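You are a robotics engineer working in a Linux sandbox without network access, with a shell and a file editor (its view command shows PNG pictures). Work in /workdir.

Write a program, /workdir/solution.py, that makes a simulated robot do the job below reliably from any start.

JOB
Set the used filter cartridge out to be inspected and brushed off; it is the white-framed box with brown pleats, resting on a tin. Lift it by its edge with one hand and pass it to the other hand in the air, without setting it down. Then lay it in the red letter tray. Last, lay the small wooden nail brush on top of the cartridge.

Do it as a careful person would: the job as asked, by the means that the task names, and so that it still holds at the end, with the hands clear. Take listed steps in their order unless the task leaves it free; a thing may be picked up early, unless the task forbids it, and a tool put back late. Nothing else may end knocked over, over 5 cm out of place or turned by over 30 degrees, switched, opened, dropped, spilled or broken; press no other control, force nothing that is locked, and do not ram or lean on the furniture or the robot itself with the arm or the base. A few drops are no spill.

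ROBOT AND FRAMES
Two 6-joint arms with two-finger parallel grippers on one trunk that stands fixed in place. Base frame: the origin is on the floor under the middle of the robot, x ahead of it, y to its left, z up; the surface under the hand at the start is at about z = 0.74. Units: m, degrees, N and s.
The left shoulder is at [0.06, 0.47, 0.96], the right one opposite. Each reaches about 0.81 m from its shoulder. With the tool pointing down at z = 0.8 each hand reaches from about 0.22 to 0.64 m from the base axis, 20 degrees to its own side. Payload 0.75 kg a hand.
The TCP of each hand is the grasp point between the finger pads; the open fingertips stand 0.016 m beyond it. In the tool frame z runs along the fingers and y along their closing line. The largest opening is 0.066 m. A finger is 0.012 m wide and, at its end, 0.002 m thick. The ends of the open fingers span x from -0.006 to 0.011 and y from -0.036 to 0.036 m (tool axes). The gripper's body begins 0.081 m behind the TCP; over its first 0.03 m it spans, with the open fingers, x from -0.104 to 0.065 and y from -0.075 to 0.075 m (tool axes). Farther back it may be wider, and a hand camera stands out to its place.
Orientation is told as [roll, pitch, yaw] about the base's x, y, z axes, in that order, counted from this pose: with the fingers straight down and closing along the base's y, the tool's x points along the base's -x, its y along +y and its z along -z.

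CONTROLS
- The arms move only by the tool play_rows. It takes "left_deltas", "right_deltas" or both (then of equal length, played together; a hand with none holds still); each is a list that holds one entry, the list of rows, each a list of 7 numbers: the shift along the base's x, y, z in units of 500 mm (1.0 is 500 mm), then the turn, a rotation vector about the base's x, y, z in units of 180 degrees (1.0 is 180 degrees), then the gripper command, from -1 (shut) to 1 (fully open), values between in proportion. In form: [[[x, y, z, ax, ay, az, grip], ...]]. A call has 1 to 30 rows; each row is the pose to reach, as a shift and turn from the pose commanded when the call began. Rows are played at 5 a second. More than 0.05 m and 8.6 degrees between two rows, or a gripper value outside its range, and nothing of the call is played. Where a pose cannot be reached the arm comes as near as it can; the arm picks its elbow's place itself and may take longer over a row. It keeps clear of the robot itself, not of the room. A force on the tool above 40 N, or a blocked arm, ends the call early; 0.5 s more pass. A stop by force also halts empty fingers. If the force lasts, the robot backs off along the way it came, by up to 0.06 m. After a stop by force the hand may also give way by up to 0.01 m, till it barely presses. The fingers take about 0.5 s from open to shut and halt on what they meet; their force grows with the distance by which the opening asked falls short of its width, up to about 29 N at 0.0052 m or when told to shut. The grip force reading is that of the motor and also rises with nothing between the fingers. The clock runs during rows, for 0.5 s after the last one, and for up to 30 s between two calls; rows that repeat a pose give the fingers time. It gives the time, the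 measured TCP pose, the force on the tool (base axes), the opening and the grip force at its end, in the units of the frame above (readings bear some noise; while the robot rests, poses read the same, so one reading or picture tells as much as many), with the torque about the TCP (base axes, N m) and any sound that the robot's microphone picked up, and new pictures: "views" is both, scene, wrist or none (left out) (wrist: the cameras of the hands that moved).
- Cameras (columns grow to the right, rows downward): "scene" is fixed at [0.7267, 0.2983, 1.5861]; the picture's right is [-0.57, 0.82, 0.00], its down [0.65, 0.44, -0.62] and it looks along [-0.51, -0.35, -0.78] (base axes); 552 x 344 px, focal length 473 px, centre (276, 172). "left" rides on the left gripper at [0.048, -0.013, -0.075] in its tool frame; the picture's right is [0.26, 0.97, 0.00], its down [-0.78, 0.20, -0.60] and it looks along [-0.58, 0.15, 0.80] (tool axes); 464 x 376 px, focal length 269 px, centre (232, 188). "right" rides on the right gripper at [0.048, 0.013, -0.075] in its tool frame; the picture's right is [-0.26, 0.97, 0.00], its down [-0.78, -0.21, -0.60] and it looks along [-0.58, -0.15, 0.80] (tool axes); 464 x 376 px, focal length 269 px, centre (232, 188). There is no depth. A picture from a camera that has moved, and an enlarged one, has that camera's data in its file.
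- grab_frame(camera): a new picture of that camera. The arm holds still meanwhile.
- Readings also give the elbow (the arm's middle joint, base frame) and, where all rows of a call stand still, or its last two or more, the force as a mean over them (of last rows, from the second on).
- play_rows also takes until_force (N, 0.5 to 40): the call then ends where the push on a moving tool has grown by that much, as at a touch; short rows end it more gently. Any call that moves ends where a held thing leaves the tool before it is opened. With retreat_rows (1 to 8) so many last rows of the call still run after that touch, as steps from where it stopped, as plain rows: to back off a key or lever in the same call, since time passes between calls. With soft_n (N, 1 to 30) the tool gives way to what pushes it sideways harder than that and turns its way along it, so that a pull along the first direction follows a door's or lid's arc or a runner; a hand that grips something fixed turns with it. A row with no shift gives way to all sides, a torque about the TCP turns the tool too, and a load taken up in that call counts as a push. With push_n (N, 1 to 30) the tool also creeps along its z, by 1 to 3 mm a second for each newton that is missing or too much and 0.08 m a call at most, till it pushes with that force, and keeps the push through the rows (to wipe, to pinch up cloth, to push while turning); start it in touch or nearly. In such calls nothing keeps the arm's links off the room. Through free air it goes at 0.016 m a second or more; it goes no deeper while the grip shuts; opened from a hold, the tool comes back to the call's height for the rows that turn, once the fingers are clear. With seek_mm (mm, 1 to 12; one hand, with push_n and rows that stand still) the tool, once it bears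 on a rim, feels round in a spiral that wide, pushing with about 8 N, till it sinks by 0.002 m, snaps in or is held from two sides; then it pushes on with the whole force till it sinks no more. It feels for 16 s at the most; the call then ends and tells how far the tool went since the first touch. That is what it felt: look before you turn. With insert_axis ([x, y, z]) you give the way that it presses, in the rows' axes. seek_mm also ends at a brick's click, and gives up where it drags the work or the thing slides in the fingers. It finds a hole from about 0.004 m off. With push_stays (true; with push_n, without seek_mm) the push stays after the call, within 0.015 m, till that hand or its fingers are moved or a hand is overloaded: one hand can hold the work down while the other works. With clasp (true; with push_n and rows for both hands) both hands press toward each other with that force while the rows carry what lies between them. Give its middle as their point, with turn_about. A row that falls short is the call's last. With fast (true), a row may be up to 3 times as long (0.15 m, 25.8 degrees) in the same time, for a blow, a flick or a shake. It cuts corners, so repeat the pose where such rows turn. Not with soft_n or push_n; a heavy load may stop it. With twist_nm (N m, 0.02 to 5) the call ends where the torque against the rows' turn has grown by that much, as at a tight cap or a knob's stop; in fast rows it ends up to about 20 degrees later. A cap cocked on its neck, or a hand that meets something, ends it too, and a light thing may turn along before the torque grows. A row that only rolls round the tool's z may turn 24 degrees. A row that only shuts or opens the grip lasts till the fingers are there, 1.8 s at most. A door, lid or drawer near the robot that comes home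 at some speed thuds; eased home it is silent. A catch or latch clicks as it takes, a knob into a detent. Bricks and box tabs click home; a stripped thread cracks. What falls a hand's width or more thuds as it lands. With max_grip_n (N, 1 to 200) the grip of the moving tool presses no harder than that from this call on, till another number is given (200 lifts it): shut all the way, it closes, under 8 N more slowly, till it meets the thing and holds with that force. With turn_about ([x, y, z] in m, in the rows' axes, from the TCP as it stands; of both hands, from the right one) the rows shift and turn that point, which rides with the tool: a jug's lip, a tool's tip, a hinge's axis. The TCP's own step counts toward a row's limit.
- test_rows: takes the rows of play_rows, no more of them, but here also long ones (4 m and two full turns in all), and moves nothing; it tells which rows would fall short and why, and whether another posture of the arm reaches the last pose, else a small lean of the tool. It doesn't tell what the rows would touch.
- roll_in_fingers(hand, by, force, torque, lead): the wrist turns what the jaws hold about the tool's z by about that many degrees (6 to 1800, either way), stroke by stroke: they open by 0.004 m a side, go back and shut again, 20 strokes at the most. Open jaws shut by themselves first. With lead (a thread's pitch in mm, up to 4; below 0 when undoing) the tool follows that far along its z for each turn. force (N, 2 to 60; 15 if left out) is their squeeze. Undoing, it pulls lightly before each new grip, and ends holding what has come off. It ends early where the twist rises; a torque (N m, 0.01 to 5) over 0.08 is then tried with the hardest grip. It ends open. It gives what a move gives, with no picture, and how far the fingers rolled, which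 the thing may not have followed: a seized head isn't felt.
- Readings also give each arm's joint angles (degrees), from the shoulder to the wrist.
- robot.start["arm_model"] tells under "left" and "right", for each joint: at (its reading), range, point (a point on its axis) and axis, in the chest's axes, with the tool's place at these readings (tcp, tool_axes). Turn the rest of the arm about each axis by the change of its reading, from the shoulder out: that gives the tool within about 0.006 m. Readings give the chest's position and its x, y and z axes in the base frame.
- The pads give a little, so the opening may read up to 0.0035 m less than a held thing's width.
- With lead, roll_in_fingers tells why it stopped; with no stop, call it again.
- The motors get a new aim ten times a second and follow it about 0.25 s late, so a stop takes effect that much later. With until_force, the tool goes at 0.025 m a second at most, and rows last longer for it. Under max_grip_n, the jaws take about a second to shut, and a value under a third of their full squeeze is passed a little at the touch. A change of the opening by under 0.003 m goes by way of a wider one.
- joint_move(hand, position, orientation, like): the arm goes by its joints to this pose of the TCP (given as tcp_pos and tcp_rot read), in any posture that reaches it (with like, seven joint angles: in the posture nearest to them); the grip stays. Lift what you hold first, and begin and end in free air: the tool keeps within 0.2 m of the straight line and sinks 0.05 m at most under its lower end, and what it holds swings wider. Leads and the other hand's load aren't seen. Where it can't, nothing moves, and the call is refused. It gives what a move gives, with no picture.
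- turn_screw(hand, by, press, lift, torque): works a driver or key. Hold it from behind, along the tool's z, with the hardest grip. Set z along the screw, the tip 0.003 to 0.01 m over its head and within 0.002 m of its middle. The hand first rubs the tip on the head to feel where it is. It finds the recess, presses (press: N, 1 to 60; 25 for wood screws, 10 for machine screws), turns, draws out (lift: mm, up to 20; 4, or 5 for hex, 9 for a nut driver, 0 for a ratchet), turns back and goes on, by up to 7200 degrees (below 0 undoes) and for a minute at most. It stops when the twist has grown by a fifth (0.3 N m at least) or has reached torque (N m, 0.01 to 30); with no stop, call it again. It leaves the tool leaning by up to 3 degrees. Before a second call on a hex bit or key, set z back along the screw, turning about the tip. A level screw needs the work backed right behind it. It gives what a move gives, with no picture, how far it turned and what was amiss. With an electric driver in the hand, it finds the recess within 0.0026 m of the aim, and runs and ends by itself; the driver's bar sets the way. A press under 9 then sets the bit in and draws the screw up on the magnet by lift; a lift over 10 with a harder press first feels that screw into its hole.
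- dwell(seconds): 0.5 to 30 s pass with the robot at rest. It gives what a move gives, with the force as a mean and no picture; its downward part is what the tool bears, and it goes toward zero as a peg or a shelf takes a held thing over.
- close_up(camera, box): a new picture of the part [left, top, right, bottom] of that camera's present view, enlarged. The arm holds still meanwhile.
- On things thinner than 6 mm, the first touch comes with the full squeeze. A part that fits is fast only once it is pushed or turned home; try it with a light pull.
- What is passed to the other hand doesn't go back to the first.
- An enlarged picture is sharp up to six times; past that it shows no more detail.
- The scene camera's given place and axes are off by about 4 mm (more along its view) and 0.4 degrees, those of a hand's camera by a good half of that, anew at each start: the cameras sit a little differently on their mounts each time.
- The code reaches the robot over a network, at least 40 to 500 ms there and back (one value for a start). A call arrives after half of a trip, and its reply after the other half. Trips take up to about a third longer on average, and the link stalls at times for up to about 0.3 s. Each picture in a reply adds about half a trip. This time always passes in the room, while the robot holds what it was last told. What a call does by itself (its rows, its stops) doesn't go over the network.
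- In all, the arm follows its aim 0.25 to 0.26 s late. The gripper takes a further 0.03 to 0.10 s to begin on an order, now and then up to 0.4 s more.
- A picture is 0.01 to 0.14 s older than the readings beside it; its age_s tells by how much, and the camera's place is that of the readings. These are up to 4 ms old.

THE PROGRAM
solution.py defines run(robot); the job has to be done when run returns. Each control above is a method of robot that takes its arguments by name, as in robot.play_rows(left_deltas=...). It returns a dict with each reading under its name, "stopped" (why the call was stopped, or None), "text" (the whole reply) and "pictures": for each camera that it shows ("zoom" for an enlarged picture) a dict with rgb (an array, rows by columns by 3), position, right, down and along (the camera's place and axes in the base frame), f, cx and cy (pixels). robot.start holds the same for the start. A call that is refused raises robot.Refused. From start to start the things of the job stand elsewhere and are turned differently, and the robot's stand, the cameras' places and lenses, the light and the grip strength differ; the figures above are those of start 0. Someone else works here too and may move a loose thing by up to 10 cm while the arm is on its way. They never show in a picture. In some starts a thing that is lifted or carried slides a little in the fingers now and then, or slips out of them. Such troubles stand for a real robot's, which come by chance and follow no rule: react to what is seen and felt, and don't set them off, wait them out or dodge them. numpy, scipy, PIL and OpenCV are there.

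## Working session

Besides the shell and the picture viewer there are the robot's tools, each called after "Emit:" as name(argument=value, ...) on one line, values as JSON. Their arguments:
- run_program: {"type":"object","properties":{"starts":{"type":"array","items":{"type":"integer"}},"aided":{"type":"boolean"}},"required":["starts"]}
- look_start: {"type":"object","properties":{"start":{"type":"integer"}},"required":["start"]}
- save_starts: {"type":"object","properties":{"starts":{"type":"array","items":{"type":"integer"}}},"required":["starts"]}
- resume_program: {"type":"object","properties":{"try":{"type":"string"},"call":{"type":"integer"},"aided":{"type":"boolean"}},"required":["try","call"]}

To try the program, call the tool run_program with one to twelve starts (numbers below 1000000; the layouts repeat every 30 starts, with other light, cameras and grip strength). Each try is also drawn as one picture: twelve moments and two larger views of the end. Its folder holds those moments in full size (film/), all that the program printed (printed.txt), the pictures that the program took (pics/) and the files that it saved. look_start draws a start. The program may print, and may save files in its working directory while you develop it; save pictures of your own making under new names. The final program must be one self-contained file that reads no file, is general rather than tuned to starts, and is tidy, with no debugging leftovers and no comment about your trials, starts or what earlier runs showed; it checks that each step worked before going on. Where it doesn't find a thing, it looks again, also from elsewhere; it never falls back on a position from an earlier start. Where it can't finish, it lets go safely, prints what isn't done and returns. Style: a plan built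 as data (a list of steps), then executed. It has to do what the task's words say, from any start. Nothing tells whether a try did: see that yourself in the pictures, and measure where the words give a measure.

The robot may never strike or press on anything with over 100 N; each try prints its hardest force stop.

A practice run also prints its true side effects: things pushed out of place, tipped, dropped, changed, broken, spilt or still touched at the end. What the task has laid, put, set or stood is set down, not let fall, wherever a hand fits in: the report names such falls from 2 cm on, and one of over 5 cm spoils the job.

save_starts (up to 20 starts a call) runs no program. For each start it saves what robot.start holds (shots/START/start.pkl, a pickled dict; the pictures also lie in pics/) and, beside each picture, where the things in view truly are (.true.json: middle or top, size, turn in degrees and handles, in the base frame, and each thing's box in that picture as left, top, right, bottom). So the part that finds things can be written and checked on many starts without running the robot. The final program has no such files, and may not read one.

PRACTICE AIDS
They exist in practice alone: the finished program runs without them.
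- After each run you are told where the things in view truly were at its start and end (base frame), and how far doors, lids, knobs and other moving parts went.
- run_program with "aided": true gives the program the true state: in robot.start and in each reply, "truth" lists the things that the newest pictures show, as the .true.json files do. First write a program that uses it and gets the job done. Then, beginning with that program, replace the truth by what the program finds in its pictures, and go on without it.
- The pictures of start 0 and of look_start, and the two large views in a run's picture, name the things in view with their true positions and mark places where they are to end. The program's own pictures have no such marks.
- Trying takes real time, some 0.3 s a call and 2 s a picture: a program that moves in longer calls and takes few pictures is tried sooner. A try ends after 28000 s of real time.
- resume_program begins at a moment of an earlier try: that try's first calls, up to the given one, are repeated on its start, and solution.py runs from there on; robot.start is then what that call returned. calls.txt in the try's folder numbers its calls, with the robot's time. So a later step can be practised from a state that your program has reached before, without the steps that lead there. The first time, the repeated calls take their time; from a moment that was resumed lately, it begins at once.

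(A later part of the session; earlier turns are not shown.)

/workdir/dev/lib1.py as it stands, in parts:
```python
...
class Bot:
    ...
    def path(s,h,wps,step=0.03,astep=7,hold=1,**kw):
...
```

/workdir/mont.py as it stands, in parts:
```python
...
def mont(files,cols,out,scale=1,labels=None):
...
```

View /workdir/m.png

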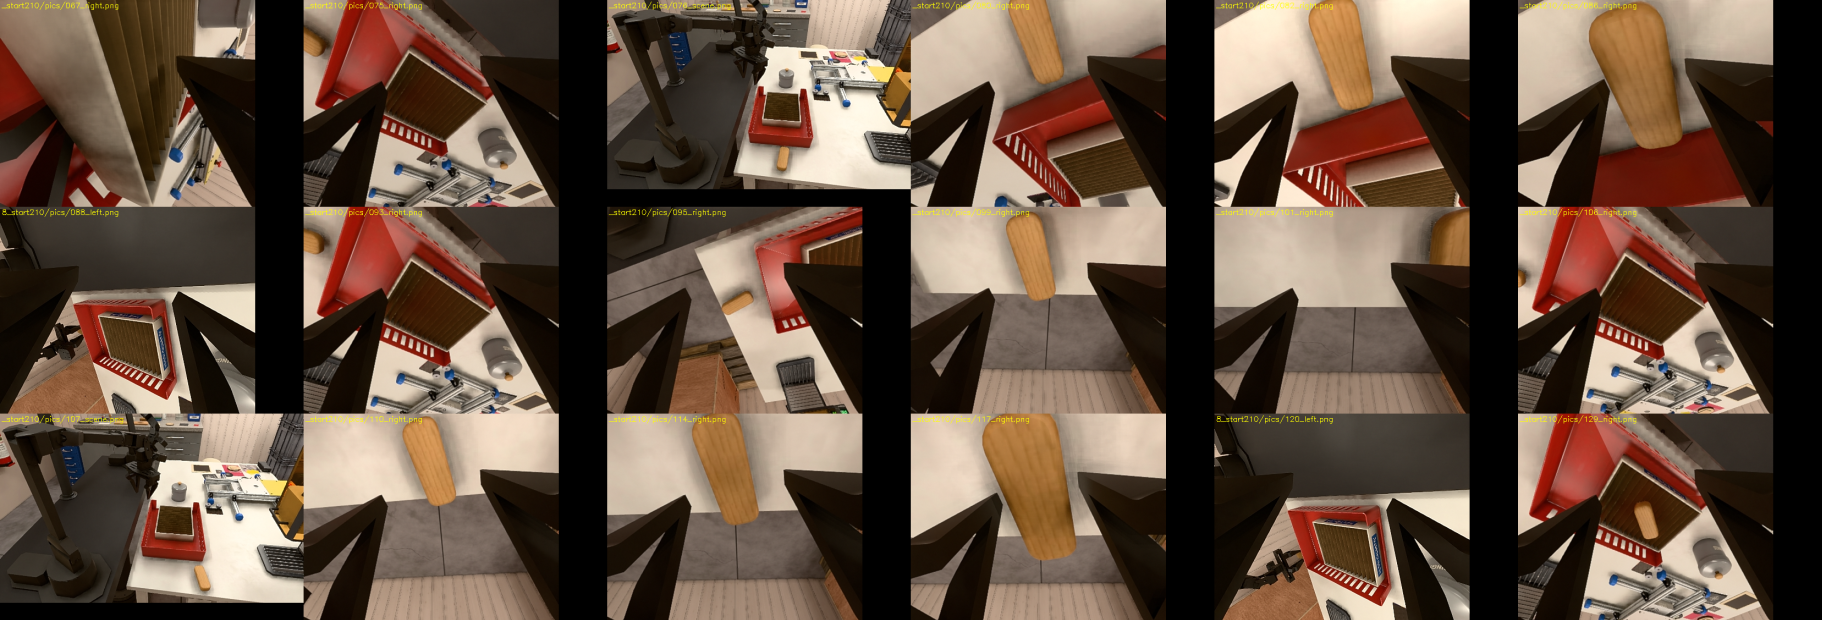

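```bash
cd /workdir && cmp solution.py final_v2.py && echo same && python3 -m py_compile solution.py && wc -l solution.py && grep -n -i -E "truth|dbg|open\(|pickle|imwrite|start 0|trial" solution.py; ls; ls -d */*230* */*/*230* 2>/dev/null | head
```

```text
same
1154 solution.py
__pycache__
build.py
data.py
dev
ex
final_v1.py
final_v2.py
h2.py
harness.py
kin.py
m.png
mont.py
ov.py
pics
rel.py
runs
shots
solution.py
src
src_v1
start0
t1.py
t10.py
t11.py
t12.py
t13.py
t14.py
t15.py
t16.py
t17.py
t18.py
t19.py
t2.py
t20.py
t21.py
t3.py
t4.py
t5.py
t6.py
t7.py
t8.py
t9.py
tab.py
v
runs/040_start230
```

```bash
cd /workdir && ls runs/040_start230 runs/040_start230/pics | head -120; cat runs/040_start230/printed.txt; tail -60 runs/040_start230/calls.txt | cut -c1-220; cat mont.py
```

```text
runs/040_start230:
calls.txt
film
film.png
pics
printed.txt
solution.py

runs/040_start230/pics:
000_left.json
000_left.png
000_right.json
000_right.png
000_scene.json
000_scene.png
001_scene.json
001_scene.png
002_scene.json
002_scene.png
006_left.json
006_left.png
009_left.json
009_left.png
013_left.json
013_left.png
015_left.json
015_left.png
018_left.json
018_left.png
025_right.json
025_right.png
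028_right.json
028_right.png
030_right.json
030_right.png
033_right.json
033_right.png
036_right.json
036_right.png
039_right.json
039_right.png
048_left.json
048_left.png
052_right.json
052_right.png
053_left.json
053_left.png
055_left.json
055_left.png
058_right.json
058_right.png
059_left.json
059_left.png
061_right.json
061_right.png
062_left.json
062_left.png
067_right.json
067_right.png
076_right.json
076_right.png
077_scene.json
077_scene.png
082_right.json
082_right.png
084_right.json
084_right.png
088_right.json
088_right.png
090_left.json
090_left.png
095_right.json
095_right.png
097_right.json
097_right.png
101_right.json
101_right.png
103_right.json
103_right.png
107_right.json
107_right.png
111_right.json
111_right.png
112_scene.json
112_scene.png
116_right.json
116_right.png
119_right.json
119_right.png
122_right.json
122_right.png
127_right.json
127_right.png
129_right.json
129_right.png
133_right.json
133_right.png
135_right.json
135_right.png
138_right.json
138_right.png
143_right.json
143_right.png
144_scene.json
144_scene.png
148_right.json
148_right.png
150_right.json
150_right.png
154_right.json
154_right.png
156_left.json
156_left.png
165_right.json
165_right.png
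Done.
82 131.4 s grab_frame
83 133.8 s play_rows
84 134.1 s grab_frame
85 135.8 s play_rows
86 137.6 s play_rows
87 137.8 s grab_frame
88 140.4 s play_rows
89 141.7 s play_rows
90 144.3 s play_rows
91 144.5 s grab_frame
92 145.0 s grab_frame
93 148.1 s play_rows
94 150.5 s play_rows
95 152.1 s play_rows
96 152.3 s grab_frame
97 155.1 s play_rows
98 155.3 s grab_frame
99 157.0 s play_rows
100 158.8 s play_rows
101 159.0 s grab_frame
102 161.8 s play_rows
103 162.9 s play_rows
104 165.5 s play_rows
105 165.8 s grab_frame
106 168.4 s play_rows
107 168.6 s grab_frame
108 172.9 s play_rows
109 174.9 s play_rows
110 175.1 s grab_frame
111 177.6 s play_rows
112 177.8 s grab_frame
113 179.7 s play_rows
114 181.5 s play_rows
115 181.7 s grab_frame
116 184.3 s play_rows
117 185.6 s play_rows
118 188.2 s play_rows
119 188.4 s grab_frame
120 188.9 s grab_frame
121 191.9 s play_rows
122 194.1 s play_rows
123 195.6 s play_rows
124 195.9 s grab_frame
125 198.6 s play_rows
126 198.8 s grab_frame
127 200.6 s play_rows
128 202.3 s play_rows
129 202.6 s grab_frame
130 204.8 s play_rows
131 205.0 s grab_frame
132 207.6 s play_rows
133 211.1 s play_rows
134 212.9 s play_rows
135 215.7 s play_rows
136 217.8 s play_rows
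137 220.0 s play_rows
138 222.4 s play_rows
139 222.6 s grab_frame
140 225.0 s play_rows
141 227.1 s play_rows
import sys,cv2,numpy as np
def mont(files,cols,out,scale=1,labels=None):
    ims=[cv2.imread(f) if isinstance(f,str) else f for f in files]
    h=max(i.shape[0] for i in ims); w=max(i.shape[1] for i in ims)
    rows=(len(ims)+cols-1)//cols
    M=np.zeros((rows*h,cols*w,3),np.uint8)
    for k,i in enumerate(ims):
        r,c=divmod(k,cols); M[r*h:r*h+i.shape[0],c*w:c*w+i.shape[1]]=i
        lab=labels[k] if labels else (files[k][-28:] if isinstance(files[k],str) else str(k))
        cv2.putText(M,str(lab),(c*w+3,r*h+14),0,0.45,(0,255,255),1)
    if scale!=1: M=cv2.resize(M,None,fx=scale,fy=scale,interpolation=cv2.INTER_AREA if scale<1 else cv2.INTER_CUBIC)
    cv2.imwrite(out,M)
if __name__=='__main__':
    mont(sys.argv[4:],int(sys.argv[2]),sys.argv[1],float(sys.argv[3]))
```

```bash
cd /workdir && P=runs/040_start230/pics && python3 mont.py v/s230.png 5 0.8 $P/082_right.png $P/084_right.png $P/088_right.png $P/095_right.png $P/097_right.png $P/101_right.png $P/103_right.png $P/107_right.png $P/111_right.png $P/112_scene.png $P/116_right.png $P/119_right.png $P/122_right.png $P/127_right.png $P/129_right.png $P/133_right.png $P/135_right.png $P/138_right.png $P/143_right.png $P/144_scene.png $P/148_right.png $P/150_right.png $P/154_right.png $P/156_left.png $P/165_right.png
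```

```text
(no output)
```

View /workdir/v/s230.png

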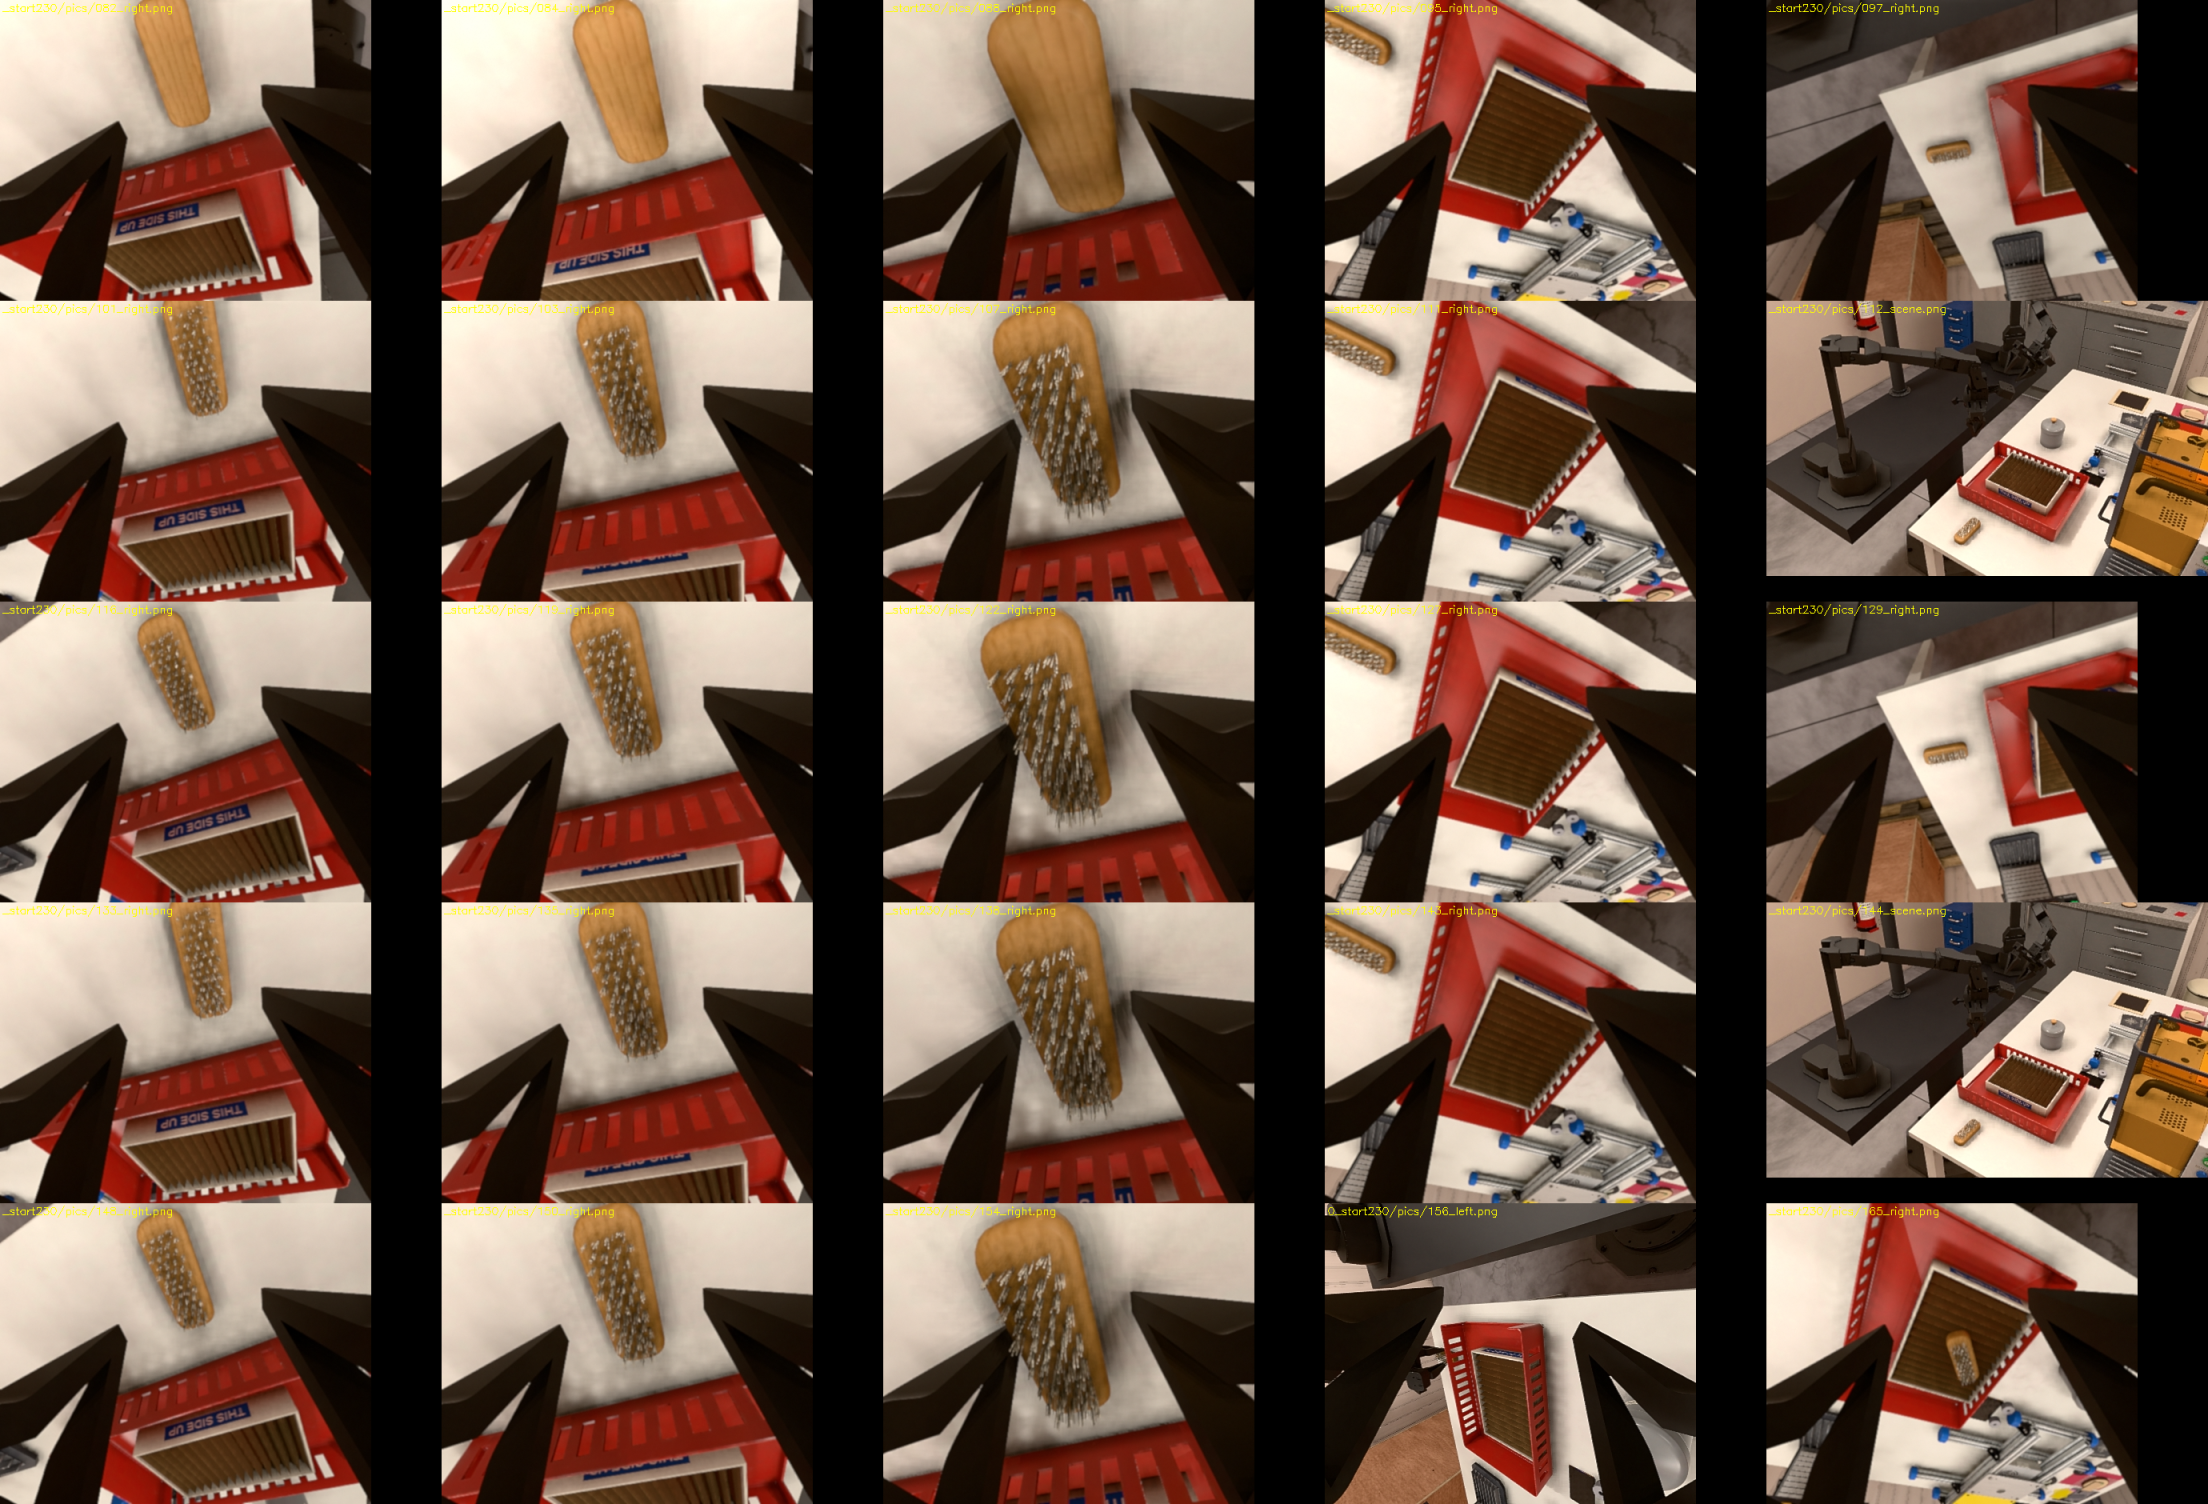

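```bash
cd /workdir && grep -n "^def \|^class \|^    def " solution.py | tail -60; sed -n '/^def .*brush/,$p' solution.py | tail -330
```

```text
542:    def joint_turns(self, start, end):
546:    def play(self, *poses, grip=None, step=0.035, turn_step=7.0, rest=1, **stops):
572:    def steer(self, *poses, **how):
580:    def reach(self, pose, within=0.002, tries=3, **how):
589:    def set_opening(self, opening, rows=1, rest=3):
592:    def draw_back(self, by):
595:    def rise(self, by):
598:    def park(self):
605:    def unwind(self):
613:    def aim_camera(self, point, axes, distance, off_centre=(0.0, 0.1)):
618:    def view(self):
621:    def axes_over(self, point):
630:class Job:
633:    def __init__(self, robot):
638:    def picture(self, camera):
641:    def search(self, name, finder, arm, spots, afar=True, other=None):
662:def locate_tray(job):
668:def locate_cartridge(job, afar=True):
675:def look_again(job):
685:def check_hold(arm):
690:def stand_off(arm, cartridge, further=0.0):
696:def line_up(arm, face, edge):
716:def slide_on(arm, face, edge, must_see):
733:def take_by_edge(arm, cartridge, heading):
756:def lift_cartridge(job):
766:def pass_cartridge(job):
786:class Watch:
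791:    def __init__(self, arm, tray, way):
801:    def view(self):
806:    def tray_now(self, view):
811:    def sight(self, expected):
823:class Lane:
832:    def __init__(self, tray, edge, depth):
840:    def tilt(self, height):
843:    def face(self, height):
847:    def gripping(self, lift, back=0.0):
851:    def propping(self, height, dip, under):
855:    def as_read(self, tool):
859:def grip_depth(arm, edge, depth):
867:def descend(job, blind):
894:def stand_in_tray(job):
909:def ease_down(job):
930:def survey(job):
944:def check_in_tray(job):
959:def over(cartridge, point, margin=0.0):
963:def find_loose_brush(job, view, loose):
967:    def beside(point):
977:def read_survey(job):
988:def gap_to(tray, point):
994:def way_from_wall(view, brush, tray):
1003:def drag_clear(arm, brush, way):
1012:def lift_brush(job):
1021:def take_brush(job, lean, afar):
1028:    def grasp(back):
1058:def keeps_brush(arm):
1066:def set_down(arm, pose):
1078:def lay_brush(job):
1107:def clear_hand(arm):
1130:def carry_out(step, job):
1140:def run(robot):

    The gripper is too tall to reach the tray's floor level, so the cartridge comes in tilted and is
    stood on its far edge. Then the jaws open, and the near edge rides down on the lower finger.
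    """

    NEAR_HEIGHT, FAR_GAP = 0.093, 0.032

    def __init__(self, tray, edge, depth):
        self.edge, self.depth = edge, depth
        self.error = np.zeros(3), np.zeros(3)  # shift and turn from where the tool is seen to where it is read
        heading = wrapped(tray.yaw() - (90 if edge.short else 0), 180) + 90
        far = TRAY_HALF[0 if edge.short else 1] - TRAY_WALL - self.FAR_GAP
        near = far - np.sqrt(edge.depth ** 2 - self.NEAR_HEIGHT ** 2)
        self.frame = Pose(tray.p + TRAY_FLOOR * UP, turn(UP, heading)) @ Pose([near, 0, 0])

    def tilt(self, height):
        return np.degrees(np.arcsin(height / self.edge.depth))

    def face(self, height):
        """The held face, with the far edge on the floor and the near edge at `height`."""
        return self.frame @ Pose(height * UP, turn((0, 1, 0), self.tilt(height))) @ Pose(CARTRIDGE_HALF[2] * UP)

    def gripping(self, lift, back=0.0):
        tool = self.face(self.NEAR_HEIGHT) @ jaws_at("right", self.depth)
        return tool.moved(lift * UP - back * self.frame.R[:, 0])

    def propping(self, height, dip, under):
        """The open tool, its lower finger reaching `under` past the near edge."""
        return self.frame @ Pose(height * UP, side_axes("right", 0, dip)) @ Pose([0, FULL_OPENING / 2, under - FINGER_TIP])

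    def as_read(self, tool):
        return tool.moved(*self.error)


def grip_depth(arm, edge, depth):
    """How far the fingertips now reach past the held edge."""
    view = arm.view()
    face = arm.tcp @ jaws_at(arm.side, depth).inv()
    seen = fit_face(view, face, edge.half_length, 0.006)
    return depth if seen is None else seen.inv()(arm.tcp.p)[0] + FINGER_TIP


def descend(job, blind):
    """Lower the cartridge by stages onto its far edge. False if it or the tray is not seen where it belongs."""
    right, lane = job.right, job.lane
    lifts, sighted = [0.13, 0.085, 0.03], blind
    for looks in range(8):
        right.reach(lane.as_read(lane.gripping(lifts[0])), within=0.004, tries=2, step=0.015, turn_step=4)
        check_hold(right)
        if looks == 0 or len(lifts) == 1:
            lane.depth = grip_depth(right, lane.edge, lane.depth)
        hold = lane.edge.frame @ jaws_at("right", lane.depth)
        tool = right.tcp.moved(-lane.error[0], -lane.error[1])
        cartridge, still = job.watch.sight(tool @ hold.inv())
        if not (still and (cartridge or sighted or looks == 0) or blind):
            return False
        if cartridge:
            tool, sighted = cartridge @ hold, True
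            lane.error = right.tcp.p - tool.p, tool.rotvec_to(right.tcp)
        goal = lane.gripping(lifts[0])
        on_course = np.linalg.norm(goal.p - tool.p) < 0.012 and np.linalg.norm(tool.rotvec_to(goal)) < 0.08
        if on_course or looks == 0 or looks >= 5:
            lifts.pop(0)
        if not lifts:
            break
    right.steer(lane.as_read(lane.gripping(-0.002)), step=0.008)
    return True


def stand_in_tray(job):
    right, depth = job.right, GRIP_DEPTH
    ways = Watch.WAYS + Watch.WAYS[:1]
    for tries_left, way in zip(range(len(ways))[::-1], ways):
        right.steer(Lane(job.tray, job.edge, depth).gripping(0.19, 0.1), step=0.025, turn_step=5)
        check_hold(right)
        job.watch = Watch(job.left, job.tray, way)
        job.tray = job.watch.tray
        job.lane = Lane(job.tray, job.edge, depth)
        if (job.watch.sees_tray or not tries_left) and descend(job, blind=not tries_left):
            return
        depth = job.lane.depth
        right.rise(max(0.0, job.lane.gripping(0.15).p[2] - right.tcp.p[2]))


def ease_down(job):
    right, lane = job.right, job.lane
    high, low, under = lane.NEAR_HEIGHT - 0.017, 0.046, 0.013
    dip = lane.tilt(low) + 31
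    right.set_opening(FULL_OPENING, rows=5, rest=1)
    right.put_back = None
    tool = lane.propping(high, dip, lane.depth - 0.003)
    right.steer(lane.as_read(tool), step=0.006, turn_step=3)

    view, face = right.view(), right.tcp @ tool.inv() @ lane.face(high - 0.007)
    seen = fit_face(view, face, lane.edge.half_length, 0.008)
    reaching = FINGER_TIP - (right.tcp.inv() @ (seen or face))(-CARTRIDGE_HALF[2] * UP)[2]
    drawn = right.tcp @ Pose([0, 0, under - np.clip(reaching, lane.depth - 0.015, lane.depth + 0.003)])
    right.steer(drawn, step=0.006)
    right.steer(drawn.moved((low - high) * UP), step=0.006)
    out = right.tcp.moved(0.007 * UP) @ Pose([0, 0, -0.03])
    right.steer(out, step=0.005)
    right.steer(out.moved(0.13 * UP) @ Pose([0, 0, -0.04]), step=0.025)
    job.cartridge = lane.face(0) @ lane.edge.frame.inv()


def survey(job):
    """The empty right hand's view from above, and the cartridge in it."""
    right = job.right
    right.unwind()
    heading, _ = right.axes_over(job.cartridge.p)
    for attempt in range(3):
        right.aim_camera(job.cartridge.p, down_axes(heading - 25 * attempt), 0.36 + 0.04 * attempt, (0, 0))
        view = right.view()
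        cartridge, share = fit_cartridge(view, job.cartridge, 0.12, 0.04, 6)
        if share > 0.45 - 0.1 * attempt:
            return view, cartridge
    raise Failed("the cartridge is not seen in the tray")


def check_in_tray(job):
    view, cartridge = job.surveyed = survey(job)
    close_by = view.fill(hull(view.project(cartridge(CARTRIDGE_POINTS + 0.06 * np.sign(CARTRIDGE_POINTS)))))
    red = pixels_of(opened(view.red()) & close_by)
    within = len(red) > 200 and outside_by(hull(red), view.project([cartridge.p]))[0] < 0
    if cartridge.tilt() > 13 or not within:
        raise Failed("the cartridge does not lie flat in the tray")


# ---------------------------------------------------------------- the brush

BRUSH_GRIP = 0.011  # the TCP above the brush's middle: the pads are on its wooden back
BRUSH_SPOTS = [(0.42, -0.37), (0.45, -0.15), (0.52, -0.45), (0.3, -0.4)]


def over(cartridge, point, margin=0.0):
    return (np.abs(cartridge.inv()(point)[:2]) < CARTRIDGE_HALF[:2] - margin).all()


def find_loose_brush(job, view, loose):
    """The brush on the cartridge, or else on the table or the tray's floor within the right hand's reach."""
    on_top = partial(over, job.cartridge)

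    def beside(point):
        return not on_top(point) and point[0] > 0.18 and job.right.near(point, WRIST_REACH)

    fits = []
    for base, where in ((TABLE_Z, beside), (job.cartridge.p[2] + CARTRIDGE_HALF[2], on_top)):
        pose, share = find_brush(view, base, loose, where)
        fits.append((pose and pose.levelled(base + BRUSH_HALF[2]), share))
    return best_of(fits)


def read_survey(job):
    """The cartridge where the right hand finds it, and the brush if that is on it."""
    view, cartridge = job.surveyed or survey(job)
    job.surveyed = None
    # The cartridge lies level, so any lean that it shows is the hand's own.
    level = Pose(job.right.tcp.p, turn(UP, cartridge.yaw()) @ cartridge.R.T) @ Pose(-job.right.tcp.p)
    view.pose, cartridge = level @ view.pose, level @ cartridge
    brush, share = find_brush(view, cartridge.p[2] + CARTRIDGE_HALF[2], False, partial(over, cartridge))
    return cartridge, brush if share > 0.55 else None


def gap_to(tray, point):
    """The level shift from the point to the nearest place within the tray's outline."""
    here = tray.inv()(point)[:2]
    return tray.R[:, :2] @ (np.clip(here, -TRAY_HALF, TRAY_HALF) - here)


def way_from_wall(view, brush, tray):
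    """The way out from the tray's wall if the brush lies too close beside it for a finger, else None."""
    outwards = np.sign(brush.R[:, 1] @ (brush.p - tray.p))
    strips = [[(x, side * 0.04, -BRUSH_HALF[2]) for x in np.linspace(-0.03, 0.03, 13)] for side in (-outwards, outwards)]
    inner, outer = view.sample(view.red(), view.project(brush(strips))).mean(axis=1) > 0.3
    beside = np.linalg.norm(gap_to(tray, brush.p)) < 0.06
    return outwards * brush.R[:, 1] if beside and inner and not outer else None


def drag_clear(arm, brush, way):
    """Draw the brush a little along the table under the shut fingertips."""
    heading = wrapped(np.degrees(np.arctan2(way[1], way[0])), 180)
    touch = Pose([*brush.p[:2], TABLE_Z + 2 * BRUSH_HALF[2] + FINGER_TIP], down_axes(heading))
    arm.reach(touch.moved(0.06 * UP), within=0.004, tries=2, step=0.02, grip=-1)
    arm.steer(touch.moved(-0.006 * UP), step=0.012)
    arm.play(arm.aim.moved(0.045 * way), step=0.008)


def lift_brush(job):
    """Raise the brush above the tray's wall, on a slope that takes it in from the table's edge."""
    right = job.right
    gap = gap_to(job.tray, right.tcp.p)
    inwards = gap * max(0.0, 1 - 0.09 / max(np.linalg.norm(gap), 1e-6))
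    rise = max(0.03, TABLE_Z + TRAY_HEIGHT + 0.06 - right.tcp.p[2])
    right.steer(right.tcp.moved(0.015 * UP), right.tcp.moved(inwards + rise * UP), step=0.02)


def take_brush(job, lean, afar):
    """Grip the brush from above, looking at it again at each height. False if that did not work."""
    right = job.right
    brush = job.search("brush", partial(find_loose_brush, job), right, BRUSH_SPOTS, afar)
    base = brush.p[2] - BRUSH_HALF[2]
    heading = wrapped(brush.yaw() - 10, 180) + 10

    def grasp(back):
        axes = down_axes(heading + wrapped(brush.yaw() - heading, 180), lean)
        return Pose(brush.p + BRUSH_GRIP * UP, axes) @ Pose([0, 0, -back])

    right.steer(grasp(0.09).moved(0.06 * UP))
    for height in (0.09, 0.045, 0.0):
        if not height:
            right.set_opening(0.054, rest=1)
        right.reach(grasp(height), within=0.003, tries=2 if height else 1, step=0.015)
        view = right.view()
        seen, share = find_brush(view, base, True, lambda point: np.hypot(*(point - brush.p)[:2]) < 0.06)
        if share < 0.3 or (not height and abs(brush.inv()(seen.p)[1]) > 0.014):
            break
        # The wood of a brush on its back lies lower, but the fingertips must stay off what it lies on.
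        brush = seen.levelled(max(seen.p[2], base + BRUSH_HALF[2] - 0.006))
        way = way_from_wall(view, brush, job.tray) if height > 0.05 and base < TABLE_Z + 0.01 else None
        if way is not None:
            drag_clear(right, brush, way)
            break
    else:
        right.set_opening(0)
        if right.holds(2 * BRUSH_HALF[1]):
            right.put_back = right.tcp
            return True
        right.set_opening(0.054)
    right.rise(max(0.03, TABLE_Z + TRAY_HEIGHT + 0.065 - right.tcp.p[2]))
    right.set_opening(FULL_OPENING, rest=1)
    return False


def keeps_brush(arm):
    """Whether the hand still has the brush; if not, it opens."""
    if not arm.holds(2 * BRUSH_HALF[1]):
        arm.put_back = None
        arm.set_opening(FULL_OPENING, rest=1)
    return arm.put_back is not None


def set_down(arm, pose):
    """Lower what the hand holds till it bears, near the pose, and let go. False if it slipped out before."""
    arm.reach(pose.moved(0.02 * UP), within=0.004, tries=2, step=0.015)
    held = arm.opening > 0.02
    if held:
        arm.steer(pose.moved(-0.012 * UP), step=0.004, until_force=9)
    arm.set_opening(FULL_OPENING, rows=3, rest=1)
    arm.put_back = None
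    arm.draw_back(0.09)
    return held


def lay_brush(job):
    right, watch = job.right, job.watch
    laid = False
    for attempt in range(8):
        cartridge, brush = read_survey(job)
        if laid and brush and over(cartridge, brush.p, 0.025):
            return
        heading, lean = right.axes_over(cartridge.p)
        spot = cartridge.p + (CARTRIDGE_HALF[2] + BRUSH_HALF[2] + BRUSH_GRIP) * UP
        spot -= turn(UP, heading)[:, 0] * min(0.002 * lean, 0.035)
        heading, lean = right.axes_over(spot)
        laid = False
        if not take_brush(job, lean, afar=attempt % 2 == 0):
            continue
        view = watch.view()
        tray = watch.tray_now(view)
        if tray and np.linalg.norm(tray.p - watch.tray.p) > 0.015:
            moved, watch.tray = tray @ watch.tray.inv(), tray
            spot, job.cartridge, job.tray = moved(spot), moved @ job.cartridge, tray
        lift_brush(job)
        pose = Pose(spot, down_axes(heading, lean))
        if keeps_brush(right):
            right.steer(pose.moved(0.06 * UP), step=0.025)
            laid = keeps_brush(right) and set_down(right, pose)
    raise Failed("the brush could not be laid on the cartridge")


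# ---------------------------------------------------------------- the plan

def clear_hand(arm):
    """Set down whatever is still held, and raise the hand clear of the work."""
    if arm.put_back and arm.opening > 0.02:
        arm.steer(arm.put_back.moved(0.1 * UP), step=0.02)
        set_down(arm, arm.put_back)
    arm.park()


# A step that fails is tried once more if it has a remedy.
Step = namedtuple("Step", "name action remedy", defaults=[None])

PLAN = [
    Step("find the tray", locate_tray),
    Step("find the cartridge", locate_cartridge),
    Step("lift the cartridge by its edge with the left hand", lift_cartridge, look_again),
    Step("pass the cartridge to the right hand", pass_cartridge),
    Step("stand the cartridge on its far edge in the tray", stand_in_tray),
    Step("ease its near edge down", ease_down),
    Step("check that it lies in the tray", check_in_tray),
    Step("lay the brush on the cartridge", lay_brush),
]


def carry_out(step, job):
    try:
        step.action(job)
    except Failed:
        if not step.remedy:
            raise
        step.remedy(job)
        step.action(job)


def run(robot):
    job = Job(robot)
    for k, step in enumerate(PLAN):
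        try:
            carry_out(step, job)
        except (Failed, robot.Refused) as reason:
            print("Stopped: %s. Not done: %s." % (reason, "; ".join(rest.name for rest in PLAN[k:])))
            break
    else:
        print("Done.")
    for arm in (job.right, job.left):
        try:
            clear_hand(arm)
        except (Failed, robot.Refused) as reason:
            print("The %s hand is not clear: %s." % (arm.side, reason))
```

```bash
cd /workdir && for d in runs/038_* runs/039_* runs/040_*; do echo "$d calls=$(wc -l < $d/calls.txt) $(cat $d/printed.txt | tr '\n' ' ') :: $(ls $d/pics/*.png | sed 's#.*/##; s/.png//' | awk -F_ '$1>=70{printf "%s%s ", $1, substr($2,1,1)}')"; done; sed -n 70,141p runs/040_start230/calls.txt | tr '\n' ';'
```

```text
runs/038_start210 calls=107 Done.  :: 075r 076s 080r 082r 086r 088l 093r 095r 099r 101r 106r 107s 110r 114r 117r 120l 129r 
runs/038_start211 calls=76 Done.  :: 072r 075r 078r 081l 091r 
runs/038_start212 calls=74 Done.  :: 072r 074r 078r 080l 091r 
runs/038_start213 calls=81 Done.  :: 074r 075s 078r 081r 084r 087l 097r 
runs/038_start214 calls=76 Done.  :: 073r 075r 079r 081l 091r 
runs/038_start215 calls=78 Done.  :: 073r 074s 078r 080r 084r 086l 096r 
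runs/038_start216 calls=80 Done.  :: 072r 073s 076r 079r 082r 085l 095r 
runs/038_start217 calls=77 Done.  :: 070r 071s 076r 078r 082r 084l 094r 
runs/038_start218 calls=85 Done.  :: 077r 078s 083r 085r 089r 091l 101r 
runs/038_start238 calls=76 Done.  :: 070s 075r 077r 081r 083l 093r 
runs/039_start219 calls=88 Done.  :: 072r 073s 076r 079r 084r 086r 090r 093r 096r 099l 109r 
runs/039_start220 calls=86 Done.  :: 073r 075r 080r 083r 086r 089r 092r 095l 105r 
runs/039_start221 calls=95 Done.  :: 077r 078s 083r 085r 090r 093r 096r 099r 102r 104l 114r 
runs/039_start222 calls=78 Done.  :: 070r 071s 076r 078r 082r 084l 094r 
runs/039_start223 calls=78 Done.  :: 074r 077r 081r 083l 094r 
runs/039_start224 calls=75 Done.  :: 071r 073r 077r 079l 089r 
runs/039_start225 calls=89 Done.  :: 071r 072s 076r 078r 083r 086r 089r 092r 095r 097l 108r 
runs/039_start226 calls=74 Done.  :: 072r 075r 078l 088r 
runs/039_start227 calls=91 Done.  :: 073r 074s 078r 080r 085r 087r 093r 096r 100r 102l 112r 
runs/039_start228 calls=75 Done.  :: 070r 073r 076r 079l 089r 
runs/040_start229 calls=93 Done.  :: 074r 075s 080r 082r 087r 090r 095r 097r 101r 103l 113r 
runs/040_start230 calls=141 Done.  :: 076r 077s 082r 084r 088r 090l 095r 097r 101r 103r 107r 111r 112s 116r 119r 122r 127r 129r 133r 135r 138r 143r 144s 148r 150r 154r 156l 165r 
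runs/040_start231 calls=89 Done.  :: 071r 072l 077r 086r 087s 090r 093r 096r 098l 109r 
runs/040_start232 calls=80 Done.  :: 072r 073s 076r 079r 082r 085l 095r 
runs/040_start233 calls=80 Done.  :: 073r 074s 078r 080r 084r 086l 096r 
runs/040_start234 calls=76 Done.  :: 070s 074r 076r 080r 082l 092r 
runs/040_start235 calls=80 Done.  :: 070r 071s 076r 078r 082r 084l 095r 
runs/040_start236 calls=84 Done.  :: 077r 078s 083r 085r 089r 091l 101r 
runs/040_start237 calls=84 Done.  :: 070r 078r 079s 083r 085r 088r 091l 101r 
runs/040_start239 calls=88 Done.  :: 072r 074r 078r 083r 085r 089r 091r 095r 097l 108r 
70 112.0 s play_rows;71 112.3 s grab_frame;72 114.5 s play_rows;73 114.8 s grab_frame;74 117.8 s play_rows;75 119.3 s play_rows;76 121.9 s play_rows;77 122.2 s grab_frame;78 124.8 s play_rows;79 125.2 s grab_frame;80 129.2 s play_rows;81 131.2 s play_rows;82 131.4 s grab_frame;83 133.8 s play_rows;84 134.1 s grab_frame;85 135.8 s play_rows;86 137.6 s play_rows;87 137.8 s grab_frame;88 140.4 s play_rows;89 141.7 s play_rows;90 144.3 s play_rows;91 144.5 s grab_frame;92 145.0 s grab_frame;93 148.1 s play_rows;94 150.5 s play_rows;95 152.1 s play_rows;96 152.3 s grab_frame;97 155.1 s play_rows;98 155.3 s grab_frame;99 157.0 s play_rows;100 158.8 s play_rows;101 159.0 s grab_frame;102 161.8 s play_rows;103 162.9 s play_rows;104 165.5 s play_rows;105 165.8 s grab_frame;106 168.4 s play_rows;107 168.6 s grab_frame;108 172.9 s play_rows;109 174.9 s play_rows;110 175.1 s grab_frame;111 177.6 s play_rows;112 177.8 s grab_frame;113 179.7 s play_rows;114 181.5 s play_rows;115 181.7 s grab_frame;116 184.3 s play_rows;117 185.6 s play_rows;118 188.2 s play_rows;119 188.4 s grab_frame;120 188.9 s grab_frame;121 191.9 s play_rows;122 194.1 s play_rows;123 195.6 s play_rows;124 195.9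 s grab_frame;125 198.6 s play_rows;126 198.8 s grab_frame;127 200.6 s play_rows;128 202.3 s play_rows;129 202.6 s grab_frame;130 204.8 s play_rows;131 205.0 s grab_frame;132 207.6 s play_rows;133 211.1 s play_rows;134 212.9 s play_rows;135 215.7 s play_rows;136 217.8 s play_rows;137 220.0 s play_rows;138 222.4 s play_rows;139 222.6 s grab_frame;140 225.0 s play_rows;141 227.1 s play_rows;
```

```bash
cd /workdir && python3 - <<'E'
import glob,os
from mont import mont
fs=[];labs=[]
for s in (219,220,221,225,227,229,239):
    d=glob.glob(f'runs/0[34]*_start{s}')[-1]
    p=sorted(glob.glob(d+'/pics/*.png'))
    last_scene=max(i for i,f in enumerate(p) if 'scene' in f)
    q=p[last_scene+1:]
    q=[f for f in q if 'right' in f]
    print(s,[os.path.basename(f) for f in q])
    q=q[:8]
    import numpy as np
    for k in range(8):
        if k<len(q): fs.append(q[k]);labs.append(f'{s} '+os.path.basename(q[k]))
        else: fs.append(np.zeros((376,464,3),np.uint8));labs.append('')
mont(fs,8,'v/extra.png',0.55,labs)
E
```

```text
219 ['076_right.png', '079_right.png', '084_right.png', '086_right.png', '090_right.png', '093_right.png', '096_right.png', '109_right.png']
220 ['073_right.png', '075_right.png', '080_right.png', '083_right.png', '086_right.png', '089_right.png', '092_right.png', '105_right.png']
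221 ['083_right.png', '085_right.png', '090_right.png', '093_right.png', '096_right.png', '099_right.png', '102_right.png', '114_right.png']
225 ['076_right.png', '078_right.png', '083_right.png', '086_right.png', '089_right.png', '092_right.png', '095_right.png', '108_right.png']
227 ['078_right.png', '080_right.png', '085_right.png', '087_right.png', '093_right.png', '096_right.png', '100_right.png', '112_right.png']
229 ['080_right.png', '082_right.png', '087_right.png', '090_right.png', '095_right.png', '097_right.png', '101_right.png', '113_right.png']
239 ['072_right.png', '074_right.png', '078_right.png', '083_right.png', '085_right.png', '089_right.png', '091_right.png', '095_right.png', '108_right.png']
```

View /workdir/v/extra.png

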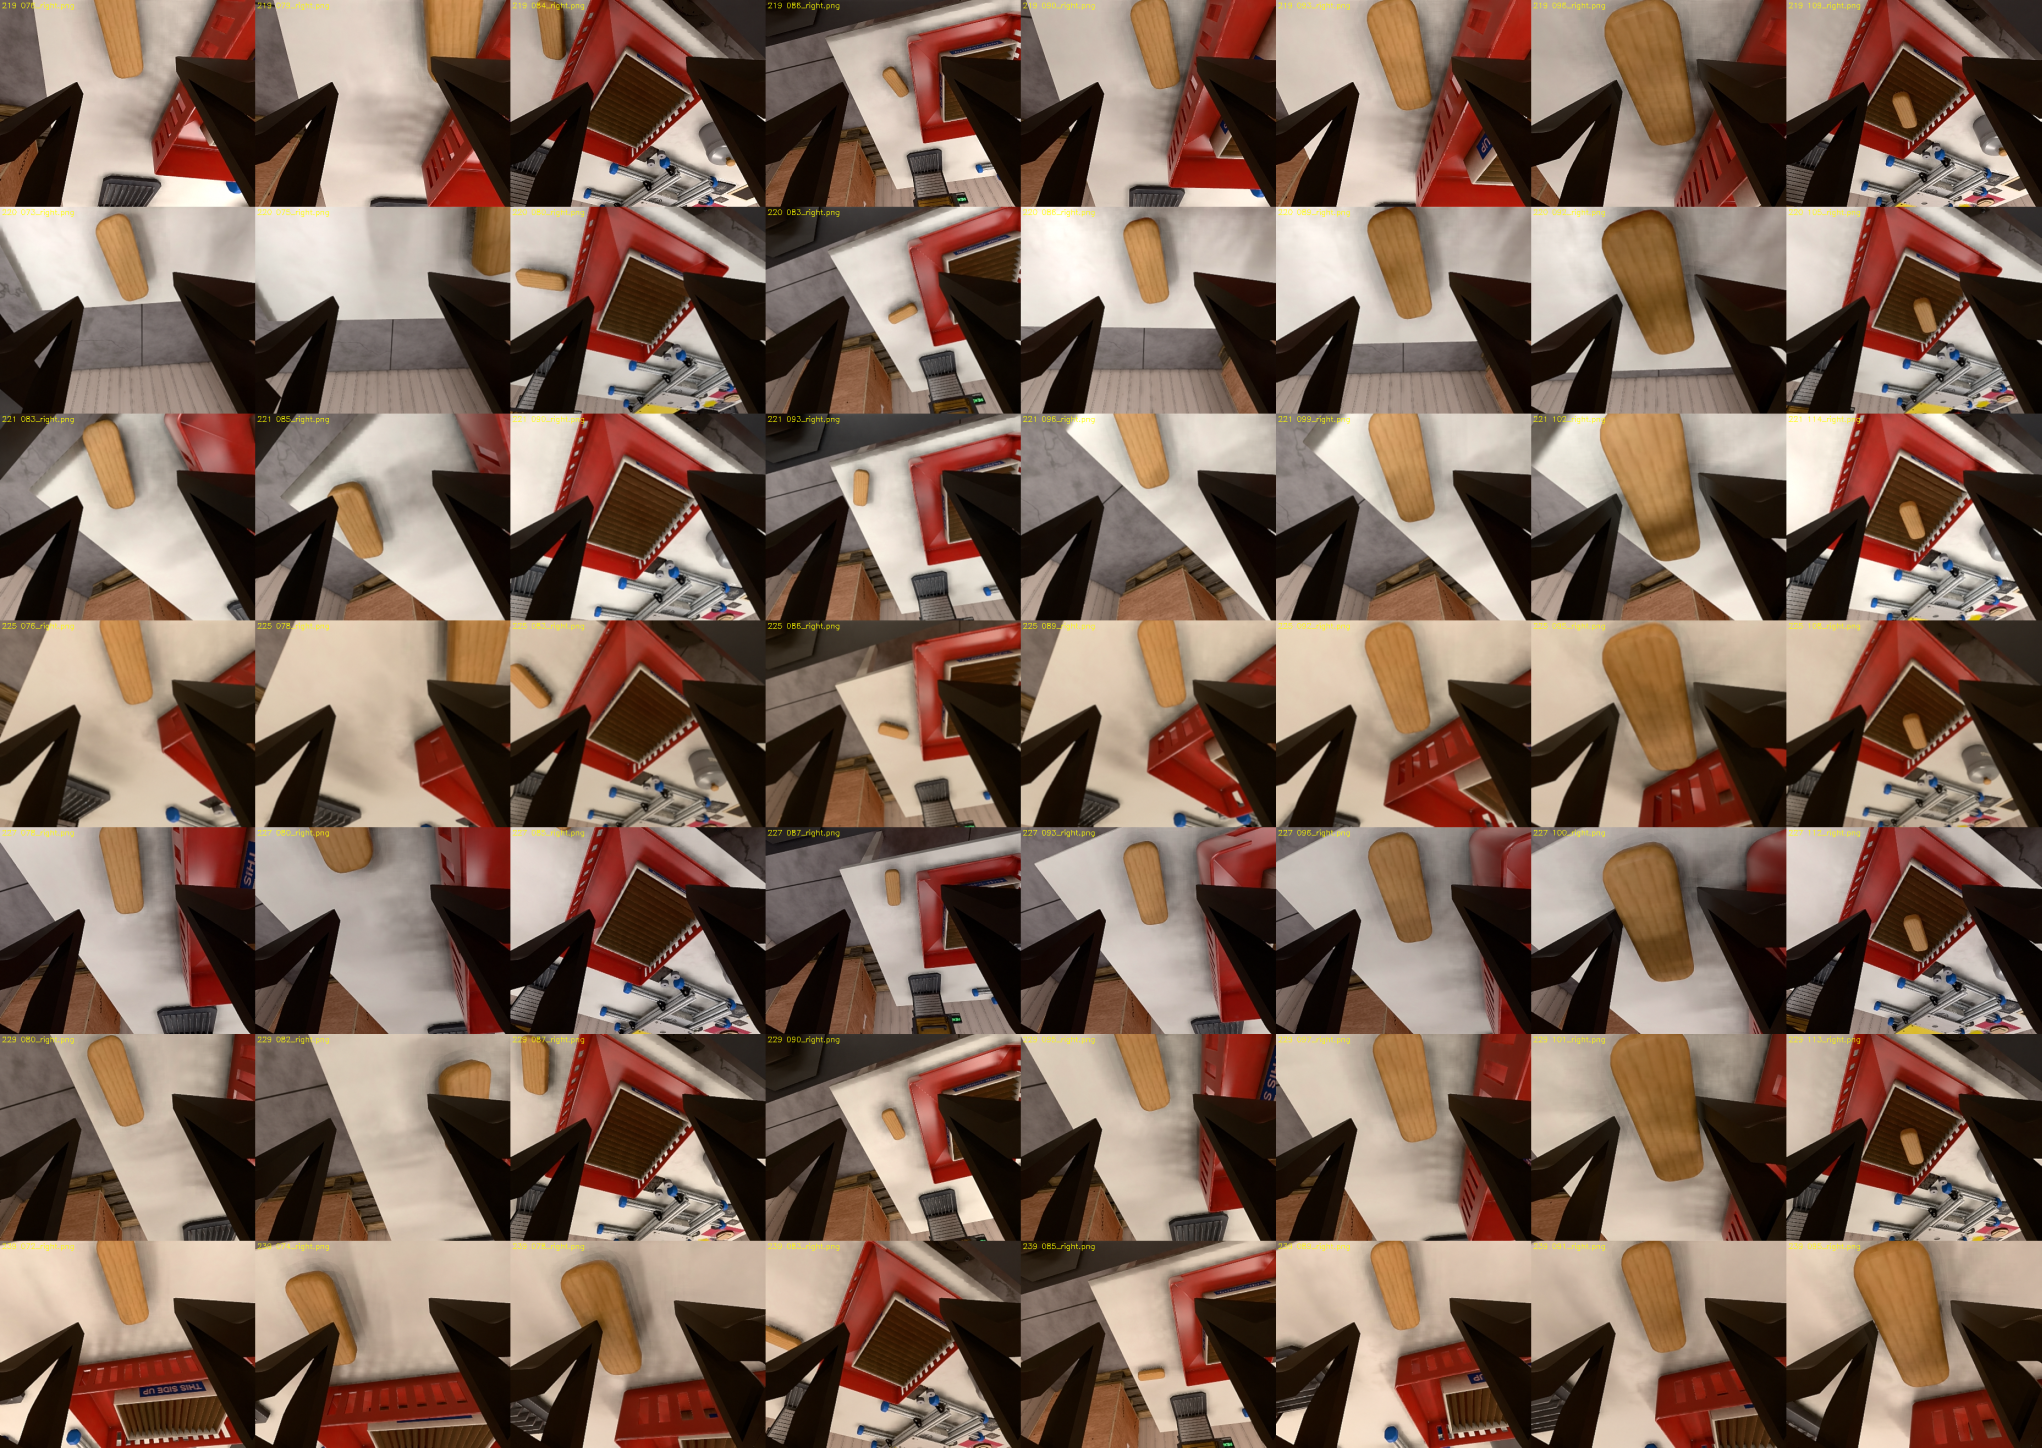

